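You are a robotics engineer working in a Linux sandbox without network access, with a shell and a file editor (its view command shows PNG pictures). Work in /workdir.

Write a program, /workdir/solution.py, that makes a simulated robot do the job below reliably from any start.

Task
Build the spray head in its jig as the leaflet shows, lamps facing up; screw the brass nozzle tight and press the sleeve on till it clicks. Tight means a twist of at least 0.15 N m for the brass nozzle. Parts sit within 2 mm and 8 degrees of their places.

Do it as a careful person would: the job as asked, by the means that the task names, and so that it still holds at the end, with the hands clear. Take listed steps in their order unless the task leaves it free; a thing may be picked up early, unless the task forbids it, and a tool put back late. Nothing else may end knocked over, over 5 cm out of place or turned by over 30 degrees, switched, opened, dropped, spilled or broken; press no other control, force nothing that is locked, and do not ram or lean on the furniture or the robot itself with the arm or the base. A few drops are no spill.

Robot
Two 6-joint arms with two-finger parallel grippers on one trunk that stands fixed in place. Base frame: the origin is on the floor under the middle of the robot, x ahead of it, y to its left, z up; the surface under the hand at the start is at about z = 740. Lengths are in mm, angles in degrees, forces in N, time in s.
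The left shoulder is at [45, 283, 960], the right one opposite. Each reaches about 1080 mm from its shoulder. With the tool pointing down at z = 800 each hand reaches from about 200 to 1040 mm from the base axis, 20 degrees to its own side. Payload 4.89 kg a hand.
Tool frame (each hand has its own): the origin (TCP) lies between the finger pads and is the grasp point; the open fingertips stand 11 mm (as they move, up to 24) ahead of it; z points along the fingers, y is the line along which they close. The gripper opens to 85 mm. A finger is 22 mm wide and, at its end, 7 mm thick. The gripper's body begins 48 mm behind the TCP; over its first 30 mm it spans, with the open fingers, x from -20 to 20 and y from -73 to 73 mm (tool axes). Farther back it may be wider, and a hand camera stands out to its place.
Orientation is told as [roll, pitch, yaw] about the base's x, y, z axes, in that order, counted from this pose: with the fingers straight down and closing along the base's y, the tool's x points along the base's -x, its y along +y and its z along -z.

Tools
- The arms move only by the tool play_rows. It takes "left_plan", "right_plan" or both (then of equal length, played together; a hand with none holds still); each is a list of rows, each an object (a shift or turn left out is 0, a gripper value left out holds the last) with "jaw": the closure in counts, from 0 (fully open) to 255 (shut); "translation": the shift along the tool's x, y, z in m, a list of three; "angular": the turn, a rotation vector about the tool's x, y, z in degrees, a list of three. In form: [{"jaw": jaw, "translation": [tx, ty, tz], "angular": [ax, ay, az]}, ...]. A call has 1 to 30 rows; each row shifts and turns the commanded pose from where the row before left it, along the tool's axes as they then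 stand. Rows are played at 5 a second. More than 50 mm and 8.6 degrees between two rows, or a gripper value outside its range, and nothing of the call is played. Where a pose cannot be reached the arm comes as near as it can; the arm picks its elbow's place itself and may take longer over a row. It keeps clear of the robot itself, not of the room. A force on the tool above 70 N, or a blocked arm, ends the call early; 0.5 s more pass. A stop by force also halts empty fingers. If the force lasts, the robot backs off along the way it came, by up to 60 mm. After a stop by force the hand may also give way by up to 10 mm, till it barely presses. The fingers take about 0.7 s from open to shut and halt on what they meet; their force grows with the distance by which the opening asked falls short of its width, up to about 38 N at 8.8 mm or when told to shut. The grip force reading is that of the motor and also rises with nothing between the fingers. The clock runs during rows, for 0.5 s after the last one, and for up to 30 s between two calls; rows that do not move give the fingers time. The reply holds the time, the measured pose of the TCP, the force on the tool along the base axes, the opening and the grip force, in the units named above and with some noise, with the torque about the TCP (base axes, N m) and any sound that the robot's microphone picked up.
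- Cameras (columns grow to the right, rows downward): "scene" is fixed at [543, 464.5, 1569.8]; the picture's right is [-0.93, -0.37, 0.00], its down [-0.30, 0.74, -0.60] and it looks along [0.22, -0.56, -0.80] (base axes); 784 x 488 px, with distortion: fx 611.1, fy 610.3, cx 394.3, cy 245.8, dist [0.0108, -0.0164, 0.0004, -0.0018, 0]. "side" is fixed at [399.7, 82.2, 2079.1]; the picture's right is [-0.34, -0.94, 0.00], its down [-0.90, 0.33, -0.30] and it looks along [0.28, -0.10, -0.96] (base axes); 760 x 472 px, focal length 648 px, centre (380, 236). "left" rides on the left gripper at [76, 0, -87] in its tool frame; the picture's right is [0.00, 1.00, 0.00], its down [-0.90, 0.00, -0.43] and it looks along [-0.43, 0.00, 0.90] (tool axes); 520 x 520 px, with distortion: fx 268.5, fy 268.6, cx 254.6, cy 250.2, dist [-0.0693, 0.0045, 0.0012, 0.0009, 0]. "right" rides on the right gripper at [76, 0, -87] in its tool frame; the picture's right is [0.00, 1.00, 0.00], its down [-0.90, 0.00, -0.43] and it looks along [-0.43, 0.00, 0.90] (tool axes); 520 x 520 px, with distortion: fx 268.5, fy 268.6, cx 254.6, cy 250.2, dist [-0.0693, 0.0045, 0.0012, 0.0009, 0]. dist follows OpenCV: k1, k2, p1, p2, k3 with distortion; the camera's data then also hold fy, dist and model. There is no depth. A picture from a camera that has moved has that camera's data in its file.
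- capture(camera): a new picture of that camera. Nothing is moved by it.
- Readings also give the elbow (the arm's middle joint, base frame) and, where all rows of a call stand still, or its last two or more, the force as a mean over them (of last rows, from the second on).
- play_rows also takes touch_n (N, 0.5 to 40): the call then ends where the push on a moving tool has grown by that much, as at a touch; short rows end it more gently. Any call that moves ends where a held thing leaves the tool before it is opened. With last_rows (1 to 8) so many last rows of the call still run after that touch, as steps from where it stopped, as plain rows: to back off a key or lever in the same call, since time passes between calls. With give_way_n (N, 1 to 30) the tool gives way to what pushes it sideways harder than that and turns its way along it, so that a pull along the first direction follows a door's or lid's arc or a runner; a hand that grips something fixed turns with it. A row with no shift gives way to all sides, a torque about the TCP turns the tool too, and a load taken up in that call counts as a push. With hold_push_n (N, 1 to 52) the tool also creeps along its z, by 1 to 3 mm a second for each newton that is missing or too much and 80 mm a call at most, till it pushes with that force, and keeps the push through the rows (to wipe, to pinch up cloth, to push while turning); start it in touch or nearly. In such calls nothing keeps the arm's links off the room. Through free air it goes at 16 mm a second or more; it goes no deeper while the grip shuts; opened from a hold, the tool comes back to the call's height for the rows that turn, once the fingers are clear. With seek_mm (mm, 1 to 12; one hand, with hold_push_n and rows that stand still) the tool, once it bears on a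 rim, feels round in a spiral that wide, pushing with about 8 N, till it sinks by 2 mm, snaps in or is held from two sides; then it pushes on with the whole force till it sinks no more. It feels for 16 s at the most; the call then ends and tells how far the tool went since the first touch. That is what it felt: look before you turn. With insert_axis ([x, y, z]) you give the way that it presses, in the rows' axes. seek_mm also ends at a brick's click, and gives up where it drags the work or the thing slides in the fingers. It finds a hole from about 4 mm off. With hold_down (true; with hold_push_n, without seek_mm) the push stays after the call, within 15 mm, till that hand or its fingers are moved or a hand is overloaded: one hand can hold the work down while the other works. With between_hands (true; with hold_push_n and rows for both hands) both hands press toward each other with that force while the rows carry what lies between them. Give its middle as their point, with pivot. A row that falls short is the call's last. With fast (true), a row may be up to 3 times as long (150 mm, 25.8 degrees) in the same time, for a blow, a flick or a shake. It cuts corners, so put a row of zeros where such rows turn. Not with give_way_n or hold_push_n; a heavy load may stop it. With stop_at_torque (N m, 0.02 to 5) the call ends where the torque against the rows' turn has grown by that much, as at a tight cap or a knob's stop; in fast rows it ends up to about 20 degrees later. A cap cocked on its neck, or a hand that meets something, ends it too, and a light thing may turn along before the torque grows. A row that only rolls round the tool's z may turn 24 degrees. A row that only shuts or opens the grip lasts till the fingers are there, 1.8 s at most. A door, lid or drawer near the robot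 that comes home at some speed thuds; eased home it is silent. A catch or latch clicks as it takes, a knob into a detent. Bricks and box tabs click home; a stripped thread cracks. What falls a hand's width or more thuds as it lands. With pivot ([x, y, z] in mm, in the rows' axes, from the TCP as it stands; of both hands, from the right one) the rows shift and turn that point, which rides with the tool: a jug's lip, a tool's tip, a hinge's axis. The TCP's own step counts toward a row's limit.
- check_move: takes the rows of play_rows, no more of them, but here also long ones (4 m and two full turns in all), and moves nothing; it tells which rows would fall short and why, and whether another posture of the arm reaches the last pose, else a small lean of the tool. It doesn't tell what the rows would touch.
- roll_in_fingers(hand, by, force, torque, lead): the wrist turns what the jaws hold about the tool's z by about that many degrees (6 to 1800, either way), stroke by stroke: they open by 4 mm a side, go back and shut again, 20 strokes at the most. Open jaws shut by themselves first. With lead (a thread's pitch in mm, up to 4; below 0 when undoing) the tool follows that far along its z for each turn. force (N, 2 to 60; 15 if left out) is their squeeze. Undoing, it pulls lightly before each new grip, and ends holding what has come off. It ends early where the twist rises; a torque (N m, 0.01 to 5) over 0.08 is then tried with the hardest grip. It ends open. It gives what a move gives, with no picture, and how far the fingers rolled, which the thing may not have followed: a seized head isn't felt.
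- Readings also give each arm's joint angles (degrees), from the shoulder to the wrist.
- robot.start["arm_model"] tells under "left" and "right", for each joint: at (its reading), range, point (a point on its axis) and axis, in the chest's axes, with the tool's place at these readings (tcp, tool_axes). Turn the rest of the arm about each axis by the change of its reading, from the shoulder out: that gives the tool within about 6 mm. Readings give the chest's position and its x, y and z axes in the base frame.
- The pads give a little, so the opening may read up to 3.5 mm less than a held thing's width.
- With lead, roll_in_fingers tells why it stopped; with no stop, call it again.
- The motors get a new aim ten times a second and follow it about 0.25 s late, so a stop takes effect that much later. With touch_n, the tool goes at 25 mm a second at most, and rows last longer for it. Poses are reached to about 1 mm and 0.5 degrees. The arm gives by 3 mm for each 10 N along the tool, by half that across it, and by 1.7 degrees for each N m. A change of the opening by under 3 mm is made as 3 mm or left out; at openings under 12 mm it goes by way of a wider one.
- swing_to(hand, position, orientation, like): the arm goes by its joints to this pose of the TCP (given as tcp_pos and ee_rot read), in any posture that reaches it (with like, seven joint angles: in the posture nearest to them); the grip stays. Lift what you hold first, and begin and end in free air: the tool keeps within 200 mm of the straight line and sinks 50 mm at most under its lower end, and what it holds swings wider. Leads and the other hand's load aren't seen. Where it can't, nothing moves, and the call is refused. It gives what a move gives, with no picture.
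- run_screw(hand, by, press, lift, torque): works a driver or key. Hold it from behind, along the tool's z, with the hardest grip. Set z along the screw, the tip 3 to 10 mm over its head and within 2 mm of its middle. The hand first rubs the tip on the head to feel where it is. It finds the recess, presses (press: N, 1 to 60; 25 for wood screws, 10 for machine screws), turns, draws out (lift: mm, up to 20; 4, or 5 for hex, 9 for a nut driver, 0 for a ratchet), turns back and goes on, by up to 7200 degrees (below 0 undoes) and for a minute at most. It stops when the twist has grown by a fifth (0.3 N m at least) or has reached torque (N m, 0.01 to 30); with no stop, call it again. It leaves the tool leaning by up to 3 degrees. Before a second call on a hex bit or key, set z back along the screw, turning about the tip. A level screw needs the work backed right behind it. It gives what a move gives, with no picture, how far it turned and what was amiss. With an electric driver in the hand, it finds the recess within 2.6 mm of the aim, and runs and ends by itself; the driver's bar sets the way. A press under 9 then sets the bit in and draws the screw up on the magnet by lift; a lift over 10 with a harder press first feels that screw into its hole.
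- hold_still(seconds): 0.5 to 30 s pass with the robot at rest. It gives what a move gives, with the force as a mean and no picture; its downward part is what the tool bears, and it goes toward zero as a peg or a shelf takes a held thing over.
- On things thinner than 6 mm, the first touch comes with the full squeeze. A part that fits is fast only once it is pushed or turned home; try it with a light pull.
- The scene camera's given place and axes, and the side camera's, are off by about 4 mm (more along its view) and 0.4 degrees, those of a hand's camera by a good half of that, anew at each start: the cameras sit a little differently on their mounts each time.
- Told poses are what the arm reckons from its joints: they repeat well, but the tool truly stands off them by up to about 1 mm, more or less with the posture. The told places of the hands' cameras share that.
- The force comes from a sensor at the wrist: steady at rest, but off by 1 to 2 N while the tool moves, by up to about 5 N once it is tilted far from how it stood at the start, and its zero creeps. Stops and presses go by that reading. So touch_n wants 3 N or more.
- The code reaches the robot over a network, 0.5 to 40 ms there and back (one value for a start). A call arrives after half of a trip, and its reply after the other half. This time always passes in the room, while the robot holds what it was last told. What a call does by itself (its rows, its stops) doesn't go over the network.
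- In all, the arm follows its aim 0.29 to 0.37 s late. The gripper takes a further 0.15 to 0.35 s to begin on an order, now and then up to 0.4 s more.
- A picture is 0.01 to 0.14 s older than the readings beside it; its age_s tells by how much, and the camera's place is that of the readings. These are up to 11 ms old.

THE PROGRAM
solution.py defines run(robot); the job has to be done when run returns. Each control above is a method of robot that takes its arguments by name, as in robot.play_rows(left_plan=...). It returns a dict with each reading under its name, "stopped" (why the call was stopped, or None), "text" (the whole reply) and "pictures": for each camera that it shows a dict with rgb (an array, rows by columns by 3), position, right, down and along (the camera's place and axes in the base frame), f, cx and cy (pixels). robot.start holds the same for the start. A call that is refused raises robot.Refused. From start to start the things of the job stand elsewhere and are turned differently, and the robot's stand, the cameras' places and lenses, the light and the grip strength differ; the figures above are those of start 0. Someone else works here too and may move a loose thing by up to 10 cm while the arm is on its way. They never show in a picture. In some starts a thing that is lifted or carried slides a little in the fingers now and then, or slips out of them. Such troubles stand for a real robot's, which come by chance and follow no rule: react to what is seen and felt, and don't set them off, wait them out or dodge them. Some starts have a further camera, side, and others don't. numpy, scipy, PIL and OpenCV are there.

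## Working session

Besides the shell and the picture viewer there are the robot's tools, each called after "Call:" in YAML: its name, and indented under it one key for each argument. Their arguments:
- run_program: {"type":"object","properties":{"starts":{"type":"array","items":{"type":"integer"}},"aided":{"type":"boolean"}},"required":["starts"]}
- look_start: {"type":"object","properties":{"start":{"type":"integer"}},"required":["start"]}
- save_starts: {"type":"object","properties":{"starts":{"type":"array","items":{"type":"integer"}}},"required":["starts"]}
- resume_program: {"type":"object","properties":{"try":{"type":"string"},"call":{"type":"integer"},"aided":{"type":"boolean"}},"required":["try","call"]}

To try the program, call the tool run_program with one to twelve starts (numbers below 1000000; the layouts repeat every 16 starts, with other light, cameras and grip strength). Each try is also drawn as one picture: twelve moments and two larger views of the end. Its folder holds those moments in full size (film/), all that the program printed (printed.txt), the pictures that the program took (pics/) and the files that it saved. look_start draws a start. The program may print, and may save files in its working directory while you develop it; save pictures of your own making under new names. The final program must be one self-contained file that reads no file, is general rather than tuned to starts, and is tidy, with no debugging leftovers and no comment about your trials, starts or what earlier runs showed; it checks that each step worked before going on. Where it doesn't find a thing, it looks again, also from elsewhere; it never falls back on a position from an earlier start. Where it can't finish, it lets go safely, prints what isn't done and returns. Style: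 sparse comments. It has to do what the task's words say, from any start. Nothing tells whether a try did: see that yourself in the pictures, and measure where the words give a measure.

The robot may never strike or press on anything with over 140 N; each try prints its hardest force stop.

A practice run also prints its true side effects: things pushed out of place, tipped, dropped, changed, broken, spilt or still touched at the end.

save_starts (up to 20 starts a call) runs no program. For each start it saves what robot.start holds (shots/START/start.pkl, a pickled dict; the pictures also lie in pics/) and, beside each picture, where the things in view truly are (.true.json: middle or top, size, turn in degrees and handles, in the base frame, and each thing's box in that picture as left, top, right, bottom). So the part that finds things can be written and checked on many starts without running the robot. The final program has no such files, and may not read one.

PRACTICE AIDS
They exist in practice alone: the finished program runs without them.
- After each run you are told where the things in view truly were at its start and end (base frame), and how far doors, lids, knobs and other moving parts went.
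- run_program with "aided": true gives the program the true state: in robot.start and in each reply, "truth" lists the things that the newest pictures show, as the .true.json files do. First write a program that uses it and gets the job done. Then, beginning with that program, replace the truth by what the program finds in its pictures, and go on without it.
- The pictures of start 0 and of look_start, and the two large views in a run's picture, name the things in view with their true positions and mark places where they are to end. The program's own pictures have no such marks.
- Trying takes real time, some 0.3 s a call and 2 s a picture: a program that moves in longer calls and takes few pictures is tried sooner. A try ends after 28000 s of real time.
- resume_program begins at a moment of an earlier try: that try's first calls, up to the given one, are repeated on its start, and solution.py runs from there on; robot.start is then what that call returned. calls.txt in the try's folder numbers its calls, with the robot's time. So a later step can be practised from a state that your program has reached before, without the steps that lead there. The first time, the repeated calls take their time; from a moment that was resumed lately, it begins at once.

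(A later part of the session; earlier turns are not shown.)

```bash
cd /workdir && cat src/c_parts.py src/d_hand.py src/e_survey.py src/f_grip.py
```

```text
# ---------------------------------------------------------------- the parts

class Part:
    """Its frame has the origin under its lower end and z up its axis, as it is assembled.

    band: the stretch to grip, of the given width; fingers: the lowest that a finger may reach beside it.
    Heights over the pocket's floor: entry, where the close fit begins; guided, from where it finds its own way;
    rest, where it comes to lie. period: the turn after which it looks the same, unless it is round.
    """

    def __init__(self, name, colour, shapes, length, radius, band, width, fingers, entry, guided, rest,
                 reversible=False, period=None):
        self.name, self.colour, self.shapes, self.length, self.radius = name, colour, shapes, length, radius
        self.band, self.width, self.fingers = band, width, fingers
        self.entry, self.guided, self.rest = entry, guided, rest
        self.reversible, self.period = reversible, period
        self.middle = Z * length / 2
        self.round = [s for s in shapes if isinstance(s, Lathe)]
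        profile = np.concatenate([np.linspace(s.outline[:-1], s.outline[1:], 5).reshape(-1, 2) for s in self.round])
        self.skin = np.unique(np.round([level(a) * r + Z * h for r, h in profile for a in range(0, 360, 30)]), axis=0)

    def placed(self, middle, axis):
        R = swing(Z, axis)
        return Pose(middle - R @ self.middle, R)


BODY = Part("head body", "white",
            [Box((-11, -11, 0), (11, 11, 14), "white"),
             Lathe([(0, 14), (18.5, 14), (18.5, 21), (16.2, 21), (16.2, 30.8), (7, 30.8), (7, 56), (4.5, 56),
                    (4.5, 34), (0, 34)], "white")],
            56, 18.5, band=(35, 56), width=14, fingers=33.5, entry=10, guided=4, rest=0, period=90)
LAMP = Part("lamp ring", "blue",
            [tube(16, 7.6, 0, 1.7, "blue")] + [Box((9.8, -2, 1.7), (13.8, 2, 3.6), "white", 45 * k) for k in range(8)],
            3.6, 16, band=(-1.5, 3.6), width=32, fingers=-6, entry=56, guided=42, rest=31, period=45)
LENS = Part("lens ring", "mint", [tube(16, 7.8, 0, 9, "mint")],
            9, 16, band=(1, 9), width=32, fingers=-3, entry=56, guided=43, rest=35, reversible=True)
STRAINER = Part("strainer", "green",
                [Lathe([(0, 0), (4, 0), (4, 15), (0, 15)], "steel"),
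                 Lathe([(0, 15), (6, 15), (6, 25), (3, 25), (3, 17), (0, 17)], "green")],
                25, 6, band=(17, 25), width=12, fingers=6, entry=56, guided=48, rest=41)
CORE = Part("swirl core", "red", [Lathe([(0, 0), (2.4, 0), (2.4, 6), (6, 6), (6, 15), (3.6, 18), (0, 18)], "red")],
            18, 6, band=(8, 15), width=12, fingers=-3, entry=66, guided=63, rest=60)
NOZZLE = Part("brass nozzle", "gold",
              [Lathe([(7.6, 0), (11.1, 0), (11.1, 37), (2, 42), (0, 42), (0, 35), (7.6, 35)], "gold")],
              42, 11.3, band=(14, 37), width=22.4, fingers=7, entry=56, guided=52, rest=49)
SLEEVE = Part("head sleeve", "white", [tube(19, 16.6, 0, 52, "white")],
              52, 19, band=(20, 52), width=38, fingers=13, entry=44, guided=27, rest=22.8, reversible=True)
PARTS = [BODY, LAMP, LENS, STRAINER, CORE, NOZZLE, SLEEVE]
NOZZLE_HOME, NOZZLE_LEAD, NOZZLE_TWIST = 45.0, 1.5, 0.25
FLOORS = (0, 8, 12, 22)  # over the table: itself, a kitting board, the jig's plate and its frame


def stands(pose):
    return abs(pose.axis[2]) > 0.8


def resting_axes(part):
    """The directions in which a loose part's axis may point, each with the height of its middle."""
    ways = [(Z, part.length / 2)]
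    if part is not LAMP:
        ways += [] if part.reversible else [(-Z, part.length / 2)]
        for yaw, rise in product(range(0, 180 if part.reversible else 360, 15), (0, 14, -14)):
            ways.append((turn(Z * yaw) @ turn(Y * -rise) @ X, part.radius + (3 if rise else 0)))
    if part.length < part.radius:
        ways += [(turn(level(yaw) * 25) @ Z, 7 + part.length / 2) for yaw in range(0, 360, 45)]
    return ways


def locate(part, views, near, reach, others, by_jig=False):
    """The best fit of a loose part that lies within reach of a point."""
    step = max(1.6 / np.mean([v.scale(near) for v in views]), reach / 9)
    gap = max(2.0, 0.8 * step * views[0].scale(near))
    floors = (0, 4, 8, 12, 18, 22) if part.length < part.radius else FLOORS[:4 if by_jig else 2]
    shifts = np.concatenate([grid((reach, step, X), (reach, step, Y)) + Z * f for f in floors])
    tries = [best_shift(part.round, part.placed(at_height(near, TABLE + h), axis), views, shifts, others, gap)
             for axis, h in resting_axes(part)]
    picked = []
    for _, pose in sorted(tries, key=lambda t: -t[0]):
        if len(picked) < 5 and all(angle(pose.axis, p.axis) > 22 for p in picked):
            picked.append(pose)
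    return best_fit(refine(part.round, pose, views, (6, 4, 3, 2, 1.5), others=others, pivot=part.middle) for pose in picked)


def foot_turn(pose, views, others):
    slack = (0.2, 0.2, 0.2, *(0.2 + 3 * np.abs(pose.axis)))
    return best_fit(refine(BODY.shapes[:1], pose.spun(yaw), views, (2, 1.5), slack, [(BODY.round, pose), *others])
                    for yaw in range(0, 90, 6)).pose


def lamps_turn(pose, views):
    """The eight lamps show as a wave of brightness round the ring; without it they are on the far side."""
    over = Pose(Z * LAMP.round[0].high, turn(X * 180))
    if pose.into(views[0].camera.p)[2] < 0:
        pose = pose @ over
    t = np.radians(np.arange(0, 360, 3.75))
    ring, waves = pose.out(np.c_[11.8 * np.cos(t), 11.8 * np.sin(t), 0 * t + 3.4]), []
    for view in views:
        seen = view.sees(ring)
        if seen.sum() > 40:
            light = np.log(sample(view.image, view.project(ring))[seen, 1] + 8)
            waves.append(((light - light.mean()) * np.exp(8j * t[seen])).mean())
    wave = max(waves, key=abs, default=0)
    note("  lamps", abs(wave))
    return pose.spun(np.degrees(np.angle(wave)) / 8) if abs(wave) > 0.08 else pose @ over


def completed(part, fit, views, others):
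    """Adds to the fit of a round outline what that does not tell: how the foot or the lamps are turned."""
    if not part.period:
        return fit
    pose = foot_turn(fit.pose, views, others) if part is BODY else lamps_turn(fit.pose, views)
    return refine(part.shapes, pose, views, (2, 1.5, 1.5), (1, 1, 1, 2, 2, 3), others, part.middle)


# ---------------------------------------------------------------- the arms

def camera_pose(picture):
    R = np.array([picture["right"], picture["down"], picture["along"]], float).T
    return Pose(picture["position"], Rotation.from_matrix(R).as_matrix())


def jaw_for(opening):
    return int(np.clip(round((85.3 - opening) * 3), 0, 255))


class Hand:
    def __init__(self, rig, name):
        start = rig.robot.start
        self.rig, self.name, self.side = rig, name, 1 if name == "left" else -1
        self.shoulder = np.add(start["chest position"], start["arm_model"][name]["point"][0])
        self.read(start)
        self.aim, self.doubt, self.held = self.pose, 1.0, None
        picture = start["pictures"][name]
        self.told_mount = self.pose.inverse() @ camera_pose(picture)
        self.mount = calibrate_mount(picture, self.told_mount)

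    def read(self, reply):
        def value(key):
            return np.array(reply[f"{self.name}_{key}"], float)
        self.pose = Pose(value("tcp_pos"), Rotation.from_euler("xyz", value("ee_rot"), degrees=True).as_matrix() @ TOOL_DOWN)
        self.opening, self.squeeze, self.torque = float(value("opening")), float(value("grip_force")), value("wrist_torque")
        self.force = value("mean force" if f"{self.name}_mean force" in reply else "contact_force")

    def lost_its_part(self):
        return self.held is not None and self.opening < self.held.part.width - 5

    def posture(self, pose):
        """How far the arm is stretched at a pose, the heading of its plane, and the turn of its last joint."""
        wrist = pose.p - 242 * pose.axis - self.shoulder
        plane = heading(wrist) + self.side * np.degrees(np.arcsin(134 / max(norm(wrist[:2]), 135)))
        across = level(plane + 90)
        outward = unit(np.cross(pose.axis, across))
        roll = heading((-pose.R[:, 0] @ outward, -pose.R[:, 1] @ outward))
        return norm(wrist - 100 * outward + self.side * 134 * across), plane, roll

    def reaches(self, pose):
        stretch, _, roll = self.posture(pose)
        return 260 < stretch < 800 and abs(roll) < 166

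    def facing(self, point):
        return self.posture(Pose(point, TOOL_DOWN))[1]

    def unwound(self, pose):
        """The pose as place, lean and yaw, with the yaw counted the way that the wrist can turn."""
        lean = swing(-Z, pose.axis)
        _, plane, roll = self.posture(pose)
        yaw = heading(-(lean.T @ pose.R)[:, 0])
        return np.r_[pose.p, turn_of(lean), plane + roll + wrap(yaw - plane - roll)]

    def path(self, goals, stride, start=None):
        poses, start = [], start or self.aim
        for goal in goals:
            a, b = self.unwound(start), self.unwound(goal)
            count = max(norm(b[:3] - a[:3]) / stride, (norm(b[3:6] - a[3:6]) + abs(b[6] - a[6])) / 8.4)
            for q in np.linspace(a, b, int(np.ceil(count - 1e-3)) + 1)[1:]:
                poses.append(Pose(q[:3], turn(q[3:6]) @ tool_axes(q[6])))
            start = goal
        return poses or [start]

    def row_to(self, pose):
        step, self.aim = self.aim.inverse() @ pose, pose
        self.doubt += (norm(step.p) / 40) ** 2 + (norm(turn_of(step.R)) / 30) ** 2
        return {"translation": (step.p / 1000).tolist(), "angular": turn_of(step.R).tolist()}

    def track(self, trust):
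        """Rows add to the commanded pose, which is not told: follow it through the noisy poses reached."""
        off = np.r_[self.pose.p - self.aim.p, turn_of(self.pose.R @ self.aim.R.T)]
        if not trust or norm(off[:3]) > 4 or norm(off[3:]) > 2:
            self.aim, self.doubt = self.pose, 1.0
            return
        gain = self.doubt / (self.doubt + 1)
        self.aim = Pose(self.aim.p + gain * off[:3], turn(gain * off[3:]) @ self.aim.R)
        self.doubt = gain + 0.05

    def move(self, *goals, stride=45.0, opening=None, **options):
        return self.rig.move({self: goals}, stride, {self: opening}, **options)

    def wait(self, rows=2, opening=None, **options):
        return self.rig.play({self: [self.aim] * rows}, {self: opening}, **options)

    def call(self, control, **arguments):
        reply = getattr(self.rig.robot, control)(hand=self.name, **arguments)
        self.rig.read(reply)
        self.track(False)
        return reply

    def look(self):
        picture = self.rig.robot.capture(camera=self.name)["pictures"][self.name]
        tool = camera_pose(picture) @ self.told_mount.inverse()
        other = self.rig.other(self)
        view = View(picture, tool @ self.mount, [(gripper(self.opening), tool), (gripper(other.opening), other.pose)])
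        view.tool = tool
        return view


class Rig:
    def __init__(self, robot):
        self.robot = robot
        self.hands = [Hand(self, "left"), Hand(self, "right")]

    def other(self, hand):
        return self.hands[hand is self.hands[0]]

    def read(self, reply):
        for hand in self.hands:
            hand.read(reply)

    def play(self, paths, openings={}, **options):
        count, reply = max(map(len, paths.values()), default=0), None
        for first in range(0, count, 30):
            plans = {}
            for hand, path in paths.items():
                rows = [hand.row_to(path[min(i, len(path) - 1)]) for i in range(first, min(first + 30, count))]
                if openings.get(hand) is not None:
                    rows[0]["jaw"] = jaw_for(openings[hand])
                plans[hand.name + "_plan"] = rows
            reply = self.robot.play_rows(**plans, **options)
            self.read(reply)
            for hand in paths:
                hand.track(not reply["stopped"] and "hold_push_n" not in options)
            if any(hand.lost_its_part() for hand in self.hands):
                raise Trouble("a part slipped out of the fingers")
            if reply["stopped"]:
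                break
        return reply

    def move(self, goals, stride=45.0, openings={}, **options):
        """Takes each hand through its poses and lets it come to rest."""
        paths = {hand: hand.path(poses, stride) for hand, poses in goals.items()}
        return self.play({hand: path + path[-1:] for hand, path in paths.items()}, openings, **options)


# ---------------------------------------------------------------- finding things

class JigFrame:
    """The blue frame round the pocket; its origin lies in the middle of the pocket's floor."""

    def __init__(self, outer=26.5, pocket=11.5, high=10.0):
        self.walls = [Box((-outer, pocket, 0), (outer, outer, high), "blue", 90 * k) for k in range(4)]
        side = [((outer, outer, high * u), Z, X, Y) for u in (0.25, 0.5, 0.75)]
        for u in np.linspace(-0.9, 0.9, 12):
            side += [((outer * u, outer, high), X, Y, Z), ((outer * u, outer, 0), X, Y, -Z), ((pocket * u, pocket, high), X, -Y, Z)]
        rows = np.concatenate([np.array(side) @ turn(Z * 90 * k).T for k in range(4)])
        self.fixed = Edges(*rows.transpose(1, 0, 2), np.full(len(rows), "blue"))

    def edges(self, eye):
        return self.fixed

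    def hides(self, points, eye, margin):
        return np.any([wall.hides(points, eye, margin) for wall in self.walls], axis=0)


JIG = JigFrame()
JIG_PLATE = Box((-50, -55, -12), (50, 55, 0))
LEAFLET = Box((0, -210, 0), (3, 210, 285))
LEAFLET_LEAN = turn(Y * 22)
CELL = 2.0
PLAN = np.stack(np.meshgrid(np.arange(260, 1240, CELL), np.arange(-620, 620, CELL), TABLE + 10, indexing="ij"), -1)[:, :, 0]


def from_above(view, image):
    if not hasattr(view, "plan"):
        view.plan = view.project(PLAN).astype(np.float32)
    return cv2.remap(image, view.plan, None, cv2.INTER_LINEAR)


def spots(views, colour, size, hidden=(), most=4, barred=False):
    """Places where a patch of that colour and size stands out, the clearest first."""
    found = []
    for view in views:
        like = view.layer(colour)[..., 3]
        if colour == "white":
            like = like * ramp(view.image[..., 1], 90, 230)
        like = from_above(view, like)
        inner, outer = (cv2.GaussianBlur(like, (0, 0), k * size / CELL) for k in (0.25, 0.7))
        peak = inner - 1.15 * outer
        cells = np.argwhere((peak == cv2.dilate(peak, np.ones((9, 9)))) & (peak > 0.025) & np.logical_not(barred))
        points = PLAN[tuple(cells.T)]
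        sharp = np.clip([1.5 * view.scale(p) for p in points], 0, 1)
        keep = view.sees(points, hidden)
        found += list(zip((peak[tuple(cells.T)] * sharp)[keep], points[keep]))
    places = []
    for _, point in sorted(found, key=lambda f: -f[0]):
        if all(norm(point - p) > size * 0.7 + 8 for p in places):
            places.append(point)
    return places[:most]


def cells_of(points):
    cells = np.round((points[..., :2] - PLAN[0, 0, :2]) / CELL).astype(int)
    return tuple(np.clip(cells, 0, np.array(PLAN.shape[:2]) - 1).T)


def seen_as(views, colour):
    like = np.max([from_above(v, cv2.blur(v.layer(colour)[..., 3], (3, 3))) for v in views], axis=0)
    return cv2.medianBlur((like > 0.5).astype(np.uint8), 5)


def find_tall_things(views, jig, leaflet):
    """The cells that the cartons and the wall behind the table take up, and points on their sides."""
    card = seen_as(views, "card") * (PLAN[..., 0] > jig.p[0]) * (np.abs(PLAN[..., 1] - leaflet.p[1]) > 280)
    card = cv2.dilate(card, np.ones((21, 21)))
    cartons = np.zeros_like(card)
    for outline in cv2.findContours(card, cv2.RETR_EXTERNAL, cv2.CHAIN_APPROX_SIMPLE)[0]:
        if cv2.contourArea(outline) * CELL ** 2 > 100 ** 2:
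            cv2.fillConvexPoly(cartons, cv2.convexHull(outline), 1)
    table_rows = np.flatnonzero((seen_as(views, "table") > cartons).mean(1) > 0.04)
    back = max(PLAN[table_rows, 0, 0].max(initial=0), jig.p[0] + 250)
    footprint = PLAN[::8, ::8][cartons[::8, ::8] > 0]
    wall = grid((620, 20, Y), (200, 20, Z)) + (back, 0, TABLE + 200)
    points = np.concatenate([footprint + Z * h for h in range(10, 151, 20)] + [wall])
    return (cartons > 0) | (PLAN[..., 0] > back - 25), points


def bare_spot(views, obstacles, wish):
    """A place near the wished one with bare table all round."""
    bare = seen_as(views, "table")
    bare[cells_of(obstacles)] = 0
    room = cv2.distanceTransform(np.pad(bare, 1), cv2.DIST_L2, 3)[1:-1, 1:-1] * CELL
    worth = np.minimum(room, 95) - 0.2 * norm(PLAN - wish)
    return at_height(PLAN[np.unravel_index(np.argmax(worth), worth.shape)], TABLE)


def best_views(views, point, count=3):
    ring = point + grid((14, 14, X), (14, 14, Y))
    worth = [view.sees(ring).mean() ** 2 * view.scale(point) for view in views]
    return [views[i] for i in np.argsort(worth)[::-1][:count] if worth[i] > 0.4 * max(worth)]


def find_jig(views):
    fits = []
    for spot in spots(views, "blue", 50):
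        some, shifts = best_views(views, spot), grid((36, 2, X), (36, 2, Y))
        tries = [best_shift([JIG], Pose(at_height(spot, TABLE + 12), turn(Z * yaw)), some, shifts) for yaw in range(-40, 50, 10)]
        if some:
            fits.append(refine([JIG], max(tries, key=lambda t: t[0])[1], some, slack=(6, 6, 1, 0.1, 0.1, 8)))
    return best_fit(fits)


def find_leaflet(views, jig):
    """The middle of the lower edge of the sheet that leans behind the jig."""
    across, up = np.linspace(-200, 200, 17), np.linspace(10, 130, 5)
    paper = [(0, y, 7) for y in across] + [(0, s * 202, z) for s in (-1, 1) for z in up]
    beside = [(0, s * 222, z) for s in (-1, 1) for z in up]
    points = np.r_[np.array(paper + beside) @ LEAFLET_LEAN.T, [(-9, y, 0) for y in across]]
    sign = np.where(np.arange(len(points)) < len(paper), 1, -1)
    bright = [cv2.GaussianBlur(v.layer("white")[..., 3] * ramp(v.image[..., 1], 110, 200), (0, 0), 1.2) for v in views]
    for image, view in zip(bright, views):
        image[view.image[..., 1] < 45] = np.nan
    best = Pose(at_height(jig.p + X * 140, TABLE))
    for reach, step, yaws in ((100, 6, range(-12, 13, 4)), (12, 2, range(-3, 4))):
        shifts, tries = grid((reach, step, X), (2 * reach, 2.5 * step, Y)), []
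        for yaw in yaws:
            pose = Pose(best.p, turn(Z * yaw) @ best.R)
            score = np.zeros(len(shifts))
            for image, view in zip(bright, views):
                pixels = view.project(pose.out(points) + shifts[:, None])
                inside = ((pixels > 0) & (pixels < view.size)).all(-1)
                score += (np.nan_to_num(sample(image, pixels) - 0.4) * inside) @ sign
            tries.append((score.max(), pose.moved(shifts[np.argmax(score)])))
        best = max(tries, key=lambda t: t[0])[1]
    return Pose(best.p, best.R @ LEAFLET_LEAN)


# ---------------------------------------------------------------- room to move, and grips

CAMERA_AND_WRIST = [Box((54, -25, -116), (100, 25, -68)), Box((30, -10, -135), (70, 10, -95)), Box((-48, -48, -300), (48, 48, -150))]
SLIM = [0, 1, 4, 6]  # which of the hand's shapes are the fingers' ends
Grip = namedtuple("Grip", "cost hand tool opening")


@lru_cache(None)
def hand_shapes(opening):
    return gripper(opening) + CAMERA_AND_WRIST


@lru_cache(None)
def hand_corners(opening):
    signs = np.array(list(product((-1, 1), repeat=3)))
    return np.array([s.frame.out(signs * s.half) for s in hand_shapes(opening)])


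def finger_room(tool, opening, points):
    """The gap from the fingers to the nearest of the points, and that from the rest of the hand to them or the table."""
    local = tool.into(points)
    local = local[(np.abs(local[:, :2]) < 130).all(1) & (local[:, 2] > -330) & (local[:, 2] < 55)]
    gaps = np.array([s.distance(local).min(initial=30.0) for s in hand_shapes(round(opening))])
    above = tool.out(hand_corners(round(opening)))[..., 2].min(1) - TABLE
    return gaps[SLIM].min(), np.delete(np.minimum(gaps, above), SLIM).min()


def wrist_room(hand, tool, points):
    wrist = tool.p - 242 * tool.axis
    across = level(hand.posture(tool)[1] + 90)
    joint = wrist - 100 * unit(np.cross(tool.axis, across))
    balls = [(wrist + joint) / 2, joint, joint + 70 * hand.side * across, joint + 140 * hand.side * across]
    return min(min(norm(points - b).min(), b[2] - TABLE) for b in balls) - 62


def pad_place(part, pose, R, floor, to_insert):
    """The tool's pose that lays the pads best on the part's band, and the length of their contact."""
    tip, middle = fingertip(part.width), np.mean(part.band)
    heights = np.arange(part.band[0] - 20, part.band[1], 0.5) + 0.25
    spots_on_pad = grid((10, 1, X), (13, 0.5, Z)) + Z * (tip - 13)
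    axis = R.T @ pose.axis
    line = spots_on_pad[:, None] + (heights - middle)[:, None] * axis
    covered = (np.abs(line[..., 0]) < 11) & (line[..., 2] < tip) & (line[..., 2] > tip - 37)
    contact = 0.5 * covered[:, heights > part.band[0]].sum(1)
    places = pose.out(Z * middle) - spots_on_pad @ R.T
    corners = places[:, None] + np.array([(x, s * (part.width / 2 + 7), tip) for x in (-11, 11) for s in (-1, 1)]) @ R.T
    allowed = corners[..., 2].min(1) > floor + (-0.7 if part is LAMP else 1.2)
    if to_insert or part is BODY:
        allowed &= ~covered[:, heights < part.band[0]].any(1) & (pose.into(corners)[..., 2].min(1) > part.fingers)
    worth = np.minimum(contact, 22) - 0.15 * np.abs(spots_on_pad[:, 0]) - 0.02 * np.abs(spots_on_pad[:, 2] - tip + 8)
    best = np.argmax(np.where(allowed, worth, -99))
    return Pose(places[best], R), contact[best] * allowed[best]


def over_board(tool, opening, views, hidden):
    """The share of the fingertips that would come down on a kitting board."""
    ends = [(x, s * (opening / 2 + y), fingertip(opening)) for x in (-12, -6, 0, 6, 12) for y in (-3, 3, 9) for s in (-1, 1)]
    ends = tool.out(ends)
    ends = ends[ends[:, 2] < TABLE + 9.5]
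    if not len(ends) or not views:
        return 0.0
    ends[:, 2] = TABLE + 8
    grey = [np.where(v.sees(ends, hidden), sample(v.layer("white"), v.project(ends))[:, 3], np.nan) for v in views]
    return float((np.fmin.reduce(grey) > 0.5).sum() / 10)


def grip_cost(hand, tool, opening, obstacles):
    """How tight and awkward it is to bring an open hand to a pose; None where it cannot be done."""
    slim, bulk = np.min([finger_room(tool @ Pose(-Z * back), opening, obstacles) for back in (0, 25, 55)], axis=0)
    wrist = wrist_room(hand, tool, obstacles)
    if slim < 0.5 or bulk < 4 or wrist < 5:
        return None
    stretch, _, roll = hand.posture(tool)
    tight = 1.5 * max(0, 5 - slim) ** 2 + 0.3 * max(0, 16 - bulk) ** 1.5 + 0.2 * max(0, 30 - wrist)
    return tight + 25 * abs(tool.R[2, 1]) + abs(roll) / 40 + 0.1 * max(0, stretch - 760) + max(0, -hand.side * tool.p[1]) / 25


def grips(hands, part, pose, pitches, obstacles, views=(), to_insert=True):
    """Ways to take a part. pitches: angles between the fingers and the part's axis, each with a cost."""
    found, lowest = [], max(pose.out(part.skin)[:, 2].min(), TABLE)
    floors = [lowest - 5] * int(lowest > TABLE + 13) + [TABLE + h for h in FLOORS if lowest - 5 <= TABLE + h < lowest + 9]
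    for flip in (np.eye(3), turn(X * 180))[:1 + part.reversible]:
        pose = pose @ Pose(part.middle - flip @ part.middle, flip)
        spins = range(0, 360, 10)
        if not stands(pose):
            spins = [heading(pose.R.T @ Z) + side + k for side in (0, 180) for k in (0, -12, 12, -24, 24)]
        for (pitch, cost), spin in product(pitches, spins):
            R = pose.R @ tool_axes(spin, pitch)
            for floor in floors if R[2, 2] < -0.4 else ():
                tool, contact = pad_place(part, pose, R, floor, to_insert)
                able = [h for h in hands if h.reaches(tool) and h.reaches(tool @ Pose(-Z * 60))]
                if contact < 2.5 or not able:
                    break
                board = min(1, over_board(tool, part.width + 10, views, [(part.round, pose)])) if floor == TABLE else 0
                ways = []
                for hand, play in product(able, (16, 9)):
                    extra = grip_cost(hand, tool, part.width + play, obstacles)
                    if extra is not None:
                        ways.append(Grip(cost + extra + 25 * board + 24 / contact + (16 - play) * 0.4, hand, tool, part.width + play))
                found += ways
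                if ways and not board:
                    break
    return found
```

Call:
run_program:
  starts: [13,15,10,12]
  aided: true

```text
start 13: the program ran to its end; ended at 454 s after 187 calls; force stops 0; side effects: none; picture: runs/012_start13/film.png
truly, at the start (base frame, mm): head body middle [946.0, 189.0, 768.0], turned -72.0 degrees; lamp ring middle [797.0, 232.0, 760.0], turned -90.0 degrees; lens ring middle [869.0, 310.0, 756.0], turned -90.0 degrees; strainer middle [759.0, 79.0, 752.0], turned 57.0 degrees; swirl core middle [722.0, 215.0, 749.0], turned -102.0 degrees; brass nozzle middle [900.0, 41.0, 751.0], turned -50.0 degrees; head sleeve middle [683.0, 70.0, 759.0], turned -74.0 degrees; kitting board middle [833.0, 270.0, 752.0], turned -90.0 degrees; kitting board middle [833.0, -80.0, 747.0], turned -90.0 degrees
truly, at the end (base frame, mm): head body middle [833.0, 95.0, 780.0], turned -90.0 degrees; lamp ring middle [833.0, 95.0, 786.0], turned -90.0 degrees; lens ring middle [833.0, 95.0, 792.0], turned -107.0 degrees; strainer middle [833.0, 95.0, 805.0], turned 52.0 degrees; swirl core middle [833.0, 95.0, 821.0], turned -95.0 degrees; brass nozzle middle [833.0, 95.0, 818.0], turned -148.0 degrees; head sleeve middle [833.0, 95.0, 800.0], turned 173.0 degrees
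The spray head is built.

start 15: the program ran to its end; ended at 460 s after 187 calls; force stops 0; side effects: none; picture: runs/012_start15/film.png
truly, at the start (base frame, mm): head body middle [764.0, 417.0, 768.0], turned 3.0 degrees; lamp ring middle [709.0, 235.0, 760.0], turned -91.0 degrees; lens ring middle [782.0, 312.0, 756.0], turned -91.0 degrees; strainer middle [635.0, 153.0, 752.0], turned 92.0 degrees; swirl core middle [591.0, 111.0, 749.0], turned 87.0 degrees; brass nozzle middle [682.0, -25.0, 755.0], turned 82.0 degrees; head sleeve middle [840.0, 29.0, 758.0], turned -141.0 degrees; kitting board middle [726.0, -114.0, 747.0], turned -82.0 degrees; kitting board middle [745.0, 272.0, 752.0], turned -91.0 degrees
truly, at the end (base frame, mm): head body middle [733.0, 95.0, 780.0], turned 0.0 degrees; lamp ring middle [733.0, 95.0, 786.0], turned -136.0 degrees; lens ring middle [733.0, 95.0, 792.0], turned -106.0 degrees; strainer middle [734.0, 95.0, 805.0], turned 92.0 degrees; swirl core middle [733.0, 95.0, 821.0], turned 95.0 degrees; brass nozzle middle [733.0, 95.0, 818.0], turned -153.0 degrees; head sleeve middle [733.0, 95.0, 800.0], turned 37.0 degrees; kitting board middle [745.0, 272.0, 752.0], turned -91.0 degrees
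The spray head is built.

start 10: the program ran to its end; ended at 468 s after 190 calls; force stops 0; side effects: none; picture: runs/012_start10/film.png
truly, at the start (base frame, mm): head body middle [965.0, 156.0, 768.0], turned 137.0 degrees; lamp ring middle [679.0, 76.0, 760.0], turned -120.0 degrees; lens ring middle [780.0, 107.0, 756.0], turned -120.0 degrees; strainer middle [647.0, -221.0, 752.0], turned -143.0 degrees; swirl core middle [766.0, -185.0, 749.0], turned 13.0 degrees; brass nozzle middle [796.0, -298.0, 759.0], turned -58.0 degrees; head sleeve middle [637.0, -75.0, 759.0], turned 144.0 degrees; kitting board middle [782.0, -304.0, 747.0], turned -105.0 degrees; kitting board middle [729.0, 91.0, 752.0], turned -120.0 degrees
truly, at the end (base frame, mm): head body middle [783.0, -105.0, 780.0], turned 89.0 degrees; lamp ring middle [783.0, -105.0, 786.0], turned -136.0 degrees; lens ring middle [783.0, -105.0, 792.0], turned -136.0 degrees; strainer middle [783.0, -105.0, 805.0], turned -142.0 degrees; brass nozzle middle [783.0, -105.0, 818.0], turned 179.0 degrees; head sleeve middle [783.0, -105.0, 800.0], turned -161.0 degrees; kitting board middle [782.0, -304.0, 747.0], turned -105.0 degrees
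The spray head is built.

start 12: the program ran to its end; ended at 467 s after 191 calls; force stops 0; side effects: none; picture: runs/012_start12/film.png
truly, at the start (base frame, mm): head body middle [415.0, 47.0, 768.0], turned 143.0 degrees; lamp ring middle [655.0, 134.0, 760.0], turned -89.0 degrees; lens ring middle [725.0, 213.0, 756.0], turned -89.0 degrees; strainer middle [542.0, -58.0, 752.0], turned 159.0 degrees; swirl core middle [803.0, 24.0, 749.0], turned -172.0 degrees; brass nozzle middle [581.0, -123.0, 751.0], turned -178.0 degrees; head sleeve middle [647.0, -322.0, 759.0], turned -102.0 degrees; kitting board middle [690.0, 172.0, 752.0], turned -89.0 degrees; kitting board middle [683.0, -180.0, 747.0], turned -90.0 degrees
truly, at the end (base frame, mm): head body middle [683.0, -5.0, 780.0], turned -180.0 degrees; lamp ring middle [683.0, -5.0, 786.0], turned -136.0 degrees; lens ring middle [683.0, -5.0, 792.0], turned -103.0 degrees; strainer middle [684.0, -5.0, 805.0], turned 160.0 degrees; swirl core middle [684.0, -5.0, 821.0], turned -176.0 degrees; brass nozzle middle [683.0, -5.0, 818.0], turned -166.0 degrees; head sleeve middle [683.0, -5.0, 800.0], turned -158.0 degrees; kitting board middle [683.0, -180.0, 747.0], turned -90.0 degrees; kitting board middle [690.0, 172.0, 752.0], turned -89.0 degrees
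The spray head is built.
```

```bash
cd /workdir && python3 dev/sum.py 012 | cut -c1-220 | head -120
```

```text
012_start10 |g4 body .46/.94 z0.2 |g5 lamp .42/.8 z31.6 |g3 lens .53/.99 z35.8 |g3 strainer .46/.93 z40.9 |g4 core .53/1.0 z59.8 |g1 nozzle .39/.87 z49.5 roll1050 roll44T nozzle .4/.88 z45.0 |g3 sleeve .42/.93 z23.7 <sna
012_start12 |g2 body .43/.93 z-0.1 |g5 lamp .38/.72 z31.1 |g3 C lens .46/.93 z35.9 |g3 strainer .42/.95 z40.7 |g3 core .44/1.0 z59.9 |g2 nozzle .41/.94 z49.6 roll1050 roll38T nozzle .41/.91 z45.0 |g1 sleeve .4/.9 z23.6 <
012_start13 |g6 body .43/.97 z-0.2 |g5 lamp .43/.81 z31.6 |g3 lens .47/.97 z35.6 |g3 strainer .43/.93 z40.7 |g3 core .51/.98 z59.8 |g22 nozzle .46/.9 z49.0 roll1050 roll39T nozzle .35/.76 z44.6 |g4 sleeve .42/.93 z23.5 <
012_start15 |g2 body .45/.97 z-0.1 |g5 lamp .4/.79 z31.3 |g3 lens .49/.98 z35.8 |g3 strainer .47/.97 z40.8 |g3 core .53/1.0 z59.6 |g19 nozzle .45/.89 z49.5 roll1050 roll45T nozzle .4/.87 z44.8 |g17 sleeve .42/.96 z23.1 <
```

Call:
run_program:
  starts: [16,17,19,20,21,22,23,25,27,30]
  aided: true

```text
start 16: the program ran to its end; ended at 518 s after 215 calls; force stops 0; side effects: none; picture: runs/013_start16/film.png
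truly, at the start (base frame, mm): head body middle [729.0, -52.0, 768.0], turned 79.0 degrees; lamp ring middle [761.0, 179.0, 760.0], turned -99.0 degrees; lens ring middle [844.0, 245.0, 756.0], turned -99.0 degrees; strainer middle [778.0, 76.0, 752.0], turned 70.0 degrees; swirl core middle [810.0, -115.0, 746.0], turned 82.0 degrees; brass nozzle middle [698.0, 75.0, 751.0], turned 128.0 degrees; head sleeve middle [630.0, -372.0, 759.0], turned -121.0 degrees; kitting board middle [708.0, -173.0, 747.0], turned -87.0 degrees; kitting board middle [802.0, 211.0, 752.0], turned -99.0 degrees
truly, at the end (base frame, mm): head body middle [833.0, -5.0, 780.0], turned 90.0 degrees; lamp ring middle [833.0, -4.0, 786.0], turned -90.0 degrees; lens ring middle [833.0, -5.0, 792.0], turned -115.0 degrees; strainer middle [833.0, -5.0, 805.0], turned 64.0 degrees; swirl core middle [833.0, -5.0, 821.0], turned -74.0 degrees; brass nozzle middle [833.0, -5.0, 818.0], turned 148.0 degrees; head sleeve middle [833.0, -5.0, 800.0], turned -103.0 degrees; kitting board middle [708.0, -173.0, 747.0], turned -87.0 degrees; kitting board middle [802.0, 211.0, 752.0], turned -99.0 degrees
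Setback: the swirl core is no longer where it was.
The spray head is built.

start 17: the program ran to its end; ended at 581 s after 229 calls; force stops 0; side effects: none; picture: runs/013_start17/film.png
truly, at the start (base frame, mm): head body middle [719.0, 101.0, 768.0], turned -167.0 degrees; lamp ring middle [783.0, 275.0, 760.0], turned -115.0 degrees; lens ring middle [881.0, 315.0, 756.0], turned -115.0 degrees; strainer middle [710.0, 289.0, 752.0], turned -88.0 degrees; swirl core middle [914.0, 127.0, 749.0], turned 108.0 degrees; brass nozzle middle [853.0, -160.0, 759.0], turned -82.0 degrees; head sleeve middle [682.0, 9.0, 759.0], turned 14.0 degrees; kitting board middle [837.0, -93.0, 747.0], turned -86.0 degrees; kitting board middle [832.0, 294.0, 752.0], turned -115.0 degrees
truly, at the end (base frame, mm): head body middle [833.0, 95.0, 780.0], turned -180.0 degrees; lamp ring middle [834.0, 95.0, 786.0], turned -134.0 degrees; lens ring middle [833.0, 95.0, 792.0], turned -130.0 degrees; strainer middle [834.0, 95.0, 805.0], turned -105.0 degrees; swirl core middle [833.0, 94.0, 821.0], turned 110.0 degrees; brass nozzle middle [833.0, 95.0, 818.0], turned -175.0 degrees; head sleeve middle [833.0, 95.0, 800.0], turned -148.0 degrees; kitting board middle [832.0, 294.0, 752.0], turned -115.0 degrees
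Setback: the head sleeve cannot be gripped where it lies.
Setback: the head sleeve cannot be gripped where it lies.
The spray head is built.

start 19: the program ran to its end; ended at 476 s after 191 calls; force stops 0; side effects: none; picture: runs/013_start19/film.png
truly, at the start (base frame, mm): head body middle [839.0, 128.0, 768.0], turned 63.0 degrees; lamp ring middle [681.0, 158.0, 760.0], turned -85.0 degrees; lens ring middle [747.0, 242.0, 756.0], turned -85.0 degrees; strainer middle [676.0, 42.0, 752.0], turned 111.0 degrees; swirl core middle [870.0, 6.0, 749.0], turned -90.0 degrees; brass nozzle middle [797.0, -304.0, 751.0], turned -53.0 degrees; head sleeve middle [626.0, -86.0, 763.0], turned 132.0 degrees; kitting board middle [702.0, -149.0, 747.0], turned -103.0 degrees; kitting board middle [714.0, 199.0, 752.0], turned -85.0 degrees
truly, at the end (base frame, mm): head body middle [783.0, -5.0, 780.0], turned 91.0 degrees; lamp ring middle [783.0, -5.0, 786.0], turned -90.0 degrees; lens ring middle [783.0, -5.0, 792.0], turned -102.0 degrees; strainer middle [783.0, -5.0, 805.0], turned 112.0 degrees; swirl core middle [783.0, -5.0, 821.0], turned -90.0 degrees; brass nozzle middle [783.0, -5.0, 818.0], turned -175.0 degrees; head sleeve middle [783.0, -5.0, 800.0], turned -158.0 degrees; kitting board middle [714.0, 199.0, 752.0], turned -85.0 degrees; kitting board middle [702.0, -149.0, 747.0], turned -103.0 degrees
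The spray head is built.

start 20: the program ran to its end; ended at 576 s after 238 calls; force stops 0; side effects: none; picture: runs/013_start20/film.png
truly, at the start (base frame, mm): head body middle [933.0, 100.0, 768.0], turned -85.0 degrees; lamp ring middle [758.0, 211.0, 760.0], turned -70.0 degrees; lens ring middle [798.0, 309.0, 756.0], turned -70.0 degrees; strainer middle [934.0, 149.0, 752.0], turned 97.0 degrees; swirl core middle [756.0, -130.0, 757.0], turned 105.0 degrees; brass nozzle middle [883.0, -162.0, 759.0], turned 125.0 degrees; head sleeve middle [711.0, 8.0, 759.0], turned -157.0 degrees; kitting board middle [816.0, -151.0, 747.0], turned -75.0 degrees; kitting board middle [779.0, 259.0, 752.0], turned -70.0 degrees
truly, at the end (base frame, mm): head body middle [833.0, 44.0, 780.0], turned -90.0 degrees; lamp ring middle [834.0, 44.0, 786.0], turned -90.0 degrees; lens ring middle [833.0, 44.0, 792.0], turned -90.0 degrees; strainer middle [833.0, 44.0, 805.0], turned 96.0 degrees; swirl core middle [833.0, 44.0, 821.0], turned 110.0 degrees; brass nozzle middle [833.0, 44.0, 818.0], turned -172.0 degrees; head sleeve middle [833.0, 44.0, 800.0], turned -161.0 degrees; kitting board middle [779.0, 259.0, 752.0], turned -70.0 degrees
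The spray head is built.

start 21: the program ran to its end; ended at 673 s after 256 calls; force stops 0; side effects: none; picture: runs/013_start21/film.png
truly, at the start (base frame, mm): head body middle [827.0, 38.0, 768.0], turned 98.0 degrees; lamp ring middle [708.0, 206.0, 760.0], turned -95.0 degrees; lens ring middle [786.0, 278.0, 756.0], turned -95.0 degrees; strainer middle [847.0, 324.0, 752.0], turned 122.0 degrees; swirl core middle [580.0, 84.0, 749.0], turned -12.0 degrees; brass nozzle middle [608.0, -112.0, 751.0], turned 0.0 degrees; head sleeve middle [774.0, -216.0, 767.0], turned -96.0 degrees; kitting board middle [747.0, 241.0, 752.0], turned -95.0 degrees; kitting board middle [761.0, -143.0, 747.0], turned -106.0 degrees; leaflet middle [1007.0, 103.0, 873.0], turned -88.0 degrees
truly, at the end (base frame, mm): head body middle [733.0, 45.0, 780.0], turned 92.0 degrees; lamp ring middle [733.0, 45.0, 786.0], turned -133.0 degrees; lens ring middle [733.0, 45.0, 792.0], turned -112.0 degrees; strainer middle [733.0, 45.0, 805.0], turned 95.0 degrees; swirl core middle [733.0, 45.0, 821.0], turned -7.0 degrees; brass nozzle middle [733.0, 45.0, 818.0], turned -166.0 degrees; head sleeve middle [774.0, -216.0, 767.0], turned -96.0 degrees; kitting board middle [747.0, 241.0, 752.0], turned -95.0 degrees
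Setback: the head sleeve is no longer where it was.
Setback: the head sleeve is no longer where it was.
Setback: the head sleeve cannot be gripped where it lies.
Setback: the head sleeve cannot be gripped where it lies.
Setback: the head sleeve cannot be gripped where it lies.
Setback: the head sleeve cannot be gripped where it lies.
Setback: the head sleeve is no longer where it was.
Setback: the head sleeve is no longer where it was.
Not done: fit the head sleeve; press the head sleeve on.

start 22: the program ran to its end; ended at 512 s after 207 calls; force stops 0; side effects: none; picture: runs/013_start22/film.png
truly, at the start (base frame, mm): head body middle [829.0, -26.0, 768.0], turned 25.0 degrees; lamp ring middle [711.0, 58.0, 760.0], turned -90.0 degrees; lens ring middle [784.0, 136.0, 756.0], turned -90.0 degrees; strainer middle [677.0, -49.0, 752.0], turned 77.0 degrees; swirl core middle [676.0, -227.0, 749.0], turned 10.0 degrees; brass nozzle middle [669.0, -129.0, 751.0], turned -137.0 degrees; head sleeve middle [810.0, -421.0, 759.0], turned -111.0 degrees; kitting board middle [748.0, 96.0, 752.0], turned -90.0 degrees; kitting board middle [783.0, -280.0, 747.0], turned -90.0 degrees
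truly, at the end (base frame, mm): head body middle [783.0, -105.0, 780.0], turned 0.0 degrees; lamp ring middle [783.0, -105.0, 786.0], turned -90.0 degrees; lens ring middle [784.0, -105.0, 792.0], turned -103.0 degrees; strainer middle [784.0, -105.0, 805.0], turned 67.0 degrees; swirl core middle [784.0, -104.0, 821.0], turned 17.0 degrees; brass nozzle middle [783.0, -105.0, 818.0], turned 178.0 degrees; head sleeve middle [783.0, -105.0, 800.0], turned 0.0 degrees; kitting board middle [783.0, -280.0, 747.0], turned -90.0 degrees
Setback: a part slipped out of the fingers.
The spray head is built.

start 23: the program ran to its end; ended at 470 s after 191 calls; force stops 0; side effects: none; picture: runs/013_start23/film.png
truly, at the start (base frame, mm): head body middle [698.0, 435.0, 768.0], turned -137.0 degrees; lamp ring middle [611.0, 195.0, 760.0], turned -77.0 degrees; lens ring middle [664.0, 287.0, 756.0], turned -77.0 degrees; strainer middle [601.0, -43.0, 752.0], turned -26.0 degrees; swirl core middle [823.0, 293.0, 749.0], turned 133.0 degrees; brass nozzle middle [627.0, 96.0, 751.0], turned 86.0 degrees; head sleeve middle [611.0, -180.0, 759.0], turned 50.0 degrees; kitting board middle [733.0, -80.0, 747.0], turned -90.0 degrees; kitting board middle [638.0, 240.0, 752.0], turned -77.0 degrees; leaflet middle [961.0, 9.0, 873.0], turned -85.0 degrees
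truly, at the end (base frame, mm): head body middle [733.0, 95.0, 780.0], turned -180.0 degrees; lamp ring middle [733.0, 94.0, 786.0], turned -89.0 degrees; lens ring middle [733.0, 94.0, 792.0], turned -88.0 degrees; strainer middle [734.0, 95.0, 805.0], turned -18.0 degrees; swirl core middle [734.0, 94.0, 821.0], turned 120.0 degrees; brass nozzle middle [733.0, 95.0, 818.0], turned 162.0 degrees; head sleeve middle [733.0, 95.0, 800.0], turned -148.0 degrees; kitting board middle [638.0, 240.0, 752.0], turned -77.0 degrees
The spray head is built.

start 25: the program ran to its end; ended at 583 s after 215 calls; force stops 0; side effects: none; picture: runs/013_start25/film.png
truly, at the start (base frame, mm): head body middle [650.0, 67.0, 768.0], turned -20.0 degrees; lamp ring middle [815.0, 116.0, 760.0], turned -76.0 degrees; lens ring middle [866.0, 209.0, 756.0], turned -76.0 degrees; strainer middle [711.0, 144.0, 752.0], turned 111.0 degrees; swirl core middle [581.0, -133.0, 749.0], turned -88.0 degrees; brass nozzle middle [893.0, -115.0, 751.0], turned 12.0 degrees; head sleeve middle [879.0, -22.0, 759.0], turned -44.0 degrees; kitting board middle [840.0, 162.0, 752.0], turned -76.0 degrees; kitting board middle [783.0, -180.0, 747.0], turned -90.0 degrees
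truly, at the end (base frame, mm): head body middle [783.0, -5.0, 780.0], turned 0.0 degrees; lamp ring middle [783.0, -5.0, 786.0], turned -91.0 degrees; lens ring middle [783.0, -5.0, 792.0], turned -95.0 degrees; strainer middle [783.0, -4.0, 805.0], turned 96.0 degrees; brass nozzle middle [783.0, -5.0, 818.0], turned 173.0 degrees; head sleeve middle [783.0, -5.0, 800.0], turned -149.0 degrees; kitting board middle [783.0, -180.0, 747.0], turned -90.0 degrees
The spray head is built.

start 27: the program ran to its end; ended at 532 s after 221 calls; force stops 0; side effects: none; picture: runs/013_start27/film.png
truly, at the start (base frame, mm): head body middle [969.0, 186.0, 768.0], turned 115.0 degrees; lamp ring middle [762.0, 95.0, 760.0], turned -105.0 degrees; lens ring middle [851.0, 152.0, 756.0], turned -105.0 degrees; strainer middle [943.0, -82.0, 752.0], turned 98.0 degrees; swirl core middle [785.0, -300.0, 757.0], turned -64.0 degrees; brass nozzle middle [914.0, -125.0, 751.0], turned 67.0 degrees; head sleeve middle [675.0, -191.0, 759.0], turned -62.0 degrees; kitting board middle [806.0, 122.0, 752.0], turned -105.0 degrees; kitting board middle [844.0, -254.0, 747.0], turned -98.0 degrees
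truly, at the end (base frame, mm): head body middle [833.0, -55.0, 780.0], turned 90.0 degrees; lamp ring middle [834.0, -55.0, 786.0], turned -135.0 degrees; lens ring middle [834.0, -55.0, 792.0], turned -114.0 degrees; strainer middle [833.0, -55.0, 805.0], turned 102.0 degrees; swirl core middle [834.0, -54.0, 821.0], turned -50.0 degrees; brass nozzle middle [833.0, -55.0, 818.0], turned -175.0 degrees; head sleeve middle [833.0, -55.0, 800.0], turned 162.0 degrees
Setback: the head sleeve is not seen in the fingers.
The spray head is built.

start 30: the program ran to its end; ended at 476 s after 188 calls; force stops 0; side effects: none; picture: runs/013_start30/film.png
truly, at the start (base frame, mm): head body middle [811.0, 161.0, 768.0], turned 21.0 degrees; lamp ring middle [648.0, 66.0, 760.0], turned -89.0 degrees; lens ring middle [719.0, 145.0, 756.0], turned -89.0 degrees; strainer middle [684.0, 5.0, 752.0], turned -164.0 degrees; swirl core middle [697.0, -378.0, 749.0], turned 11.0 degrees; brass nozzle middle [887.0, -119.0, 751.0], turned -98.0 degrees; head sleeve middle [598.0, -147.0, 759.0], turned -161.0 degrees; kitting board middle [684.0, 105.0, 752.0], turned -89.0 degrees; kitting board middle [783.0, -230.0, 747.0], turned -90.0 degrees
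truly, at the end (base frame, mm): head body middle [783.0, -55.0, 780.0], turned 0.0 degrees; lamp ring middle [783.0, -55.0, 786.0], turned -136.0 degrees; lens ring middle [784.0, -55.0, 792.0], turned -103.0 degrees; strainer middle [784.0, -55.0, 805.0], turned -163.0 degrees; swirl core middle [784.0, -55.0, 821.0], turned 38.0 degrees; brass nozzle middle [783.0, -55.0, 818.0], turned 135.0 degrees; head sleeve middle [783.0, -55.0, 800.0], turned -168.0 degrees; kitting board middle [783.0, -230.0, 747.0], turned -90.0 degrees; kitting board middle [684.0, 105.0, 752.0], turned -89.0 degrees
The spray head is built.
```

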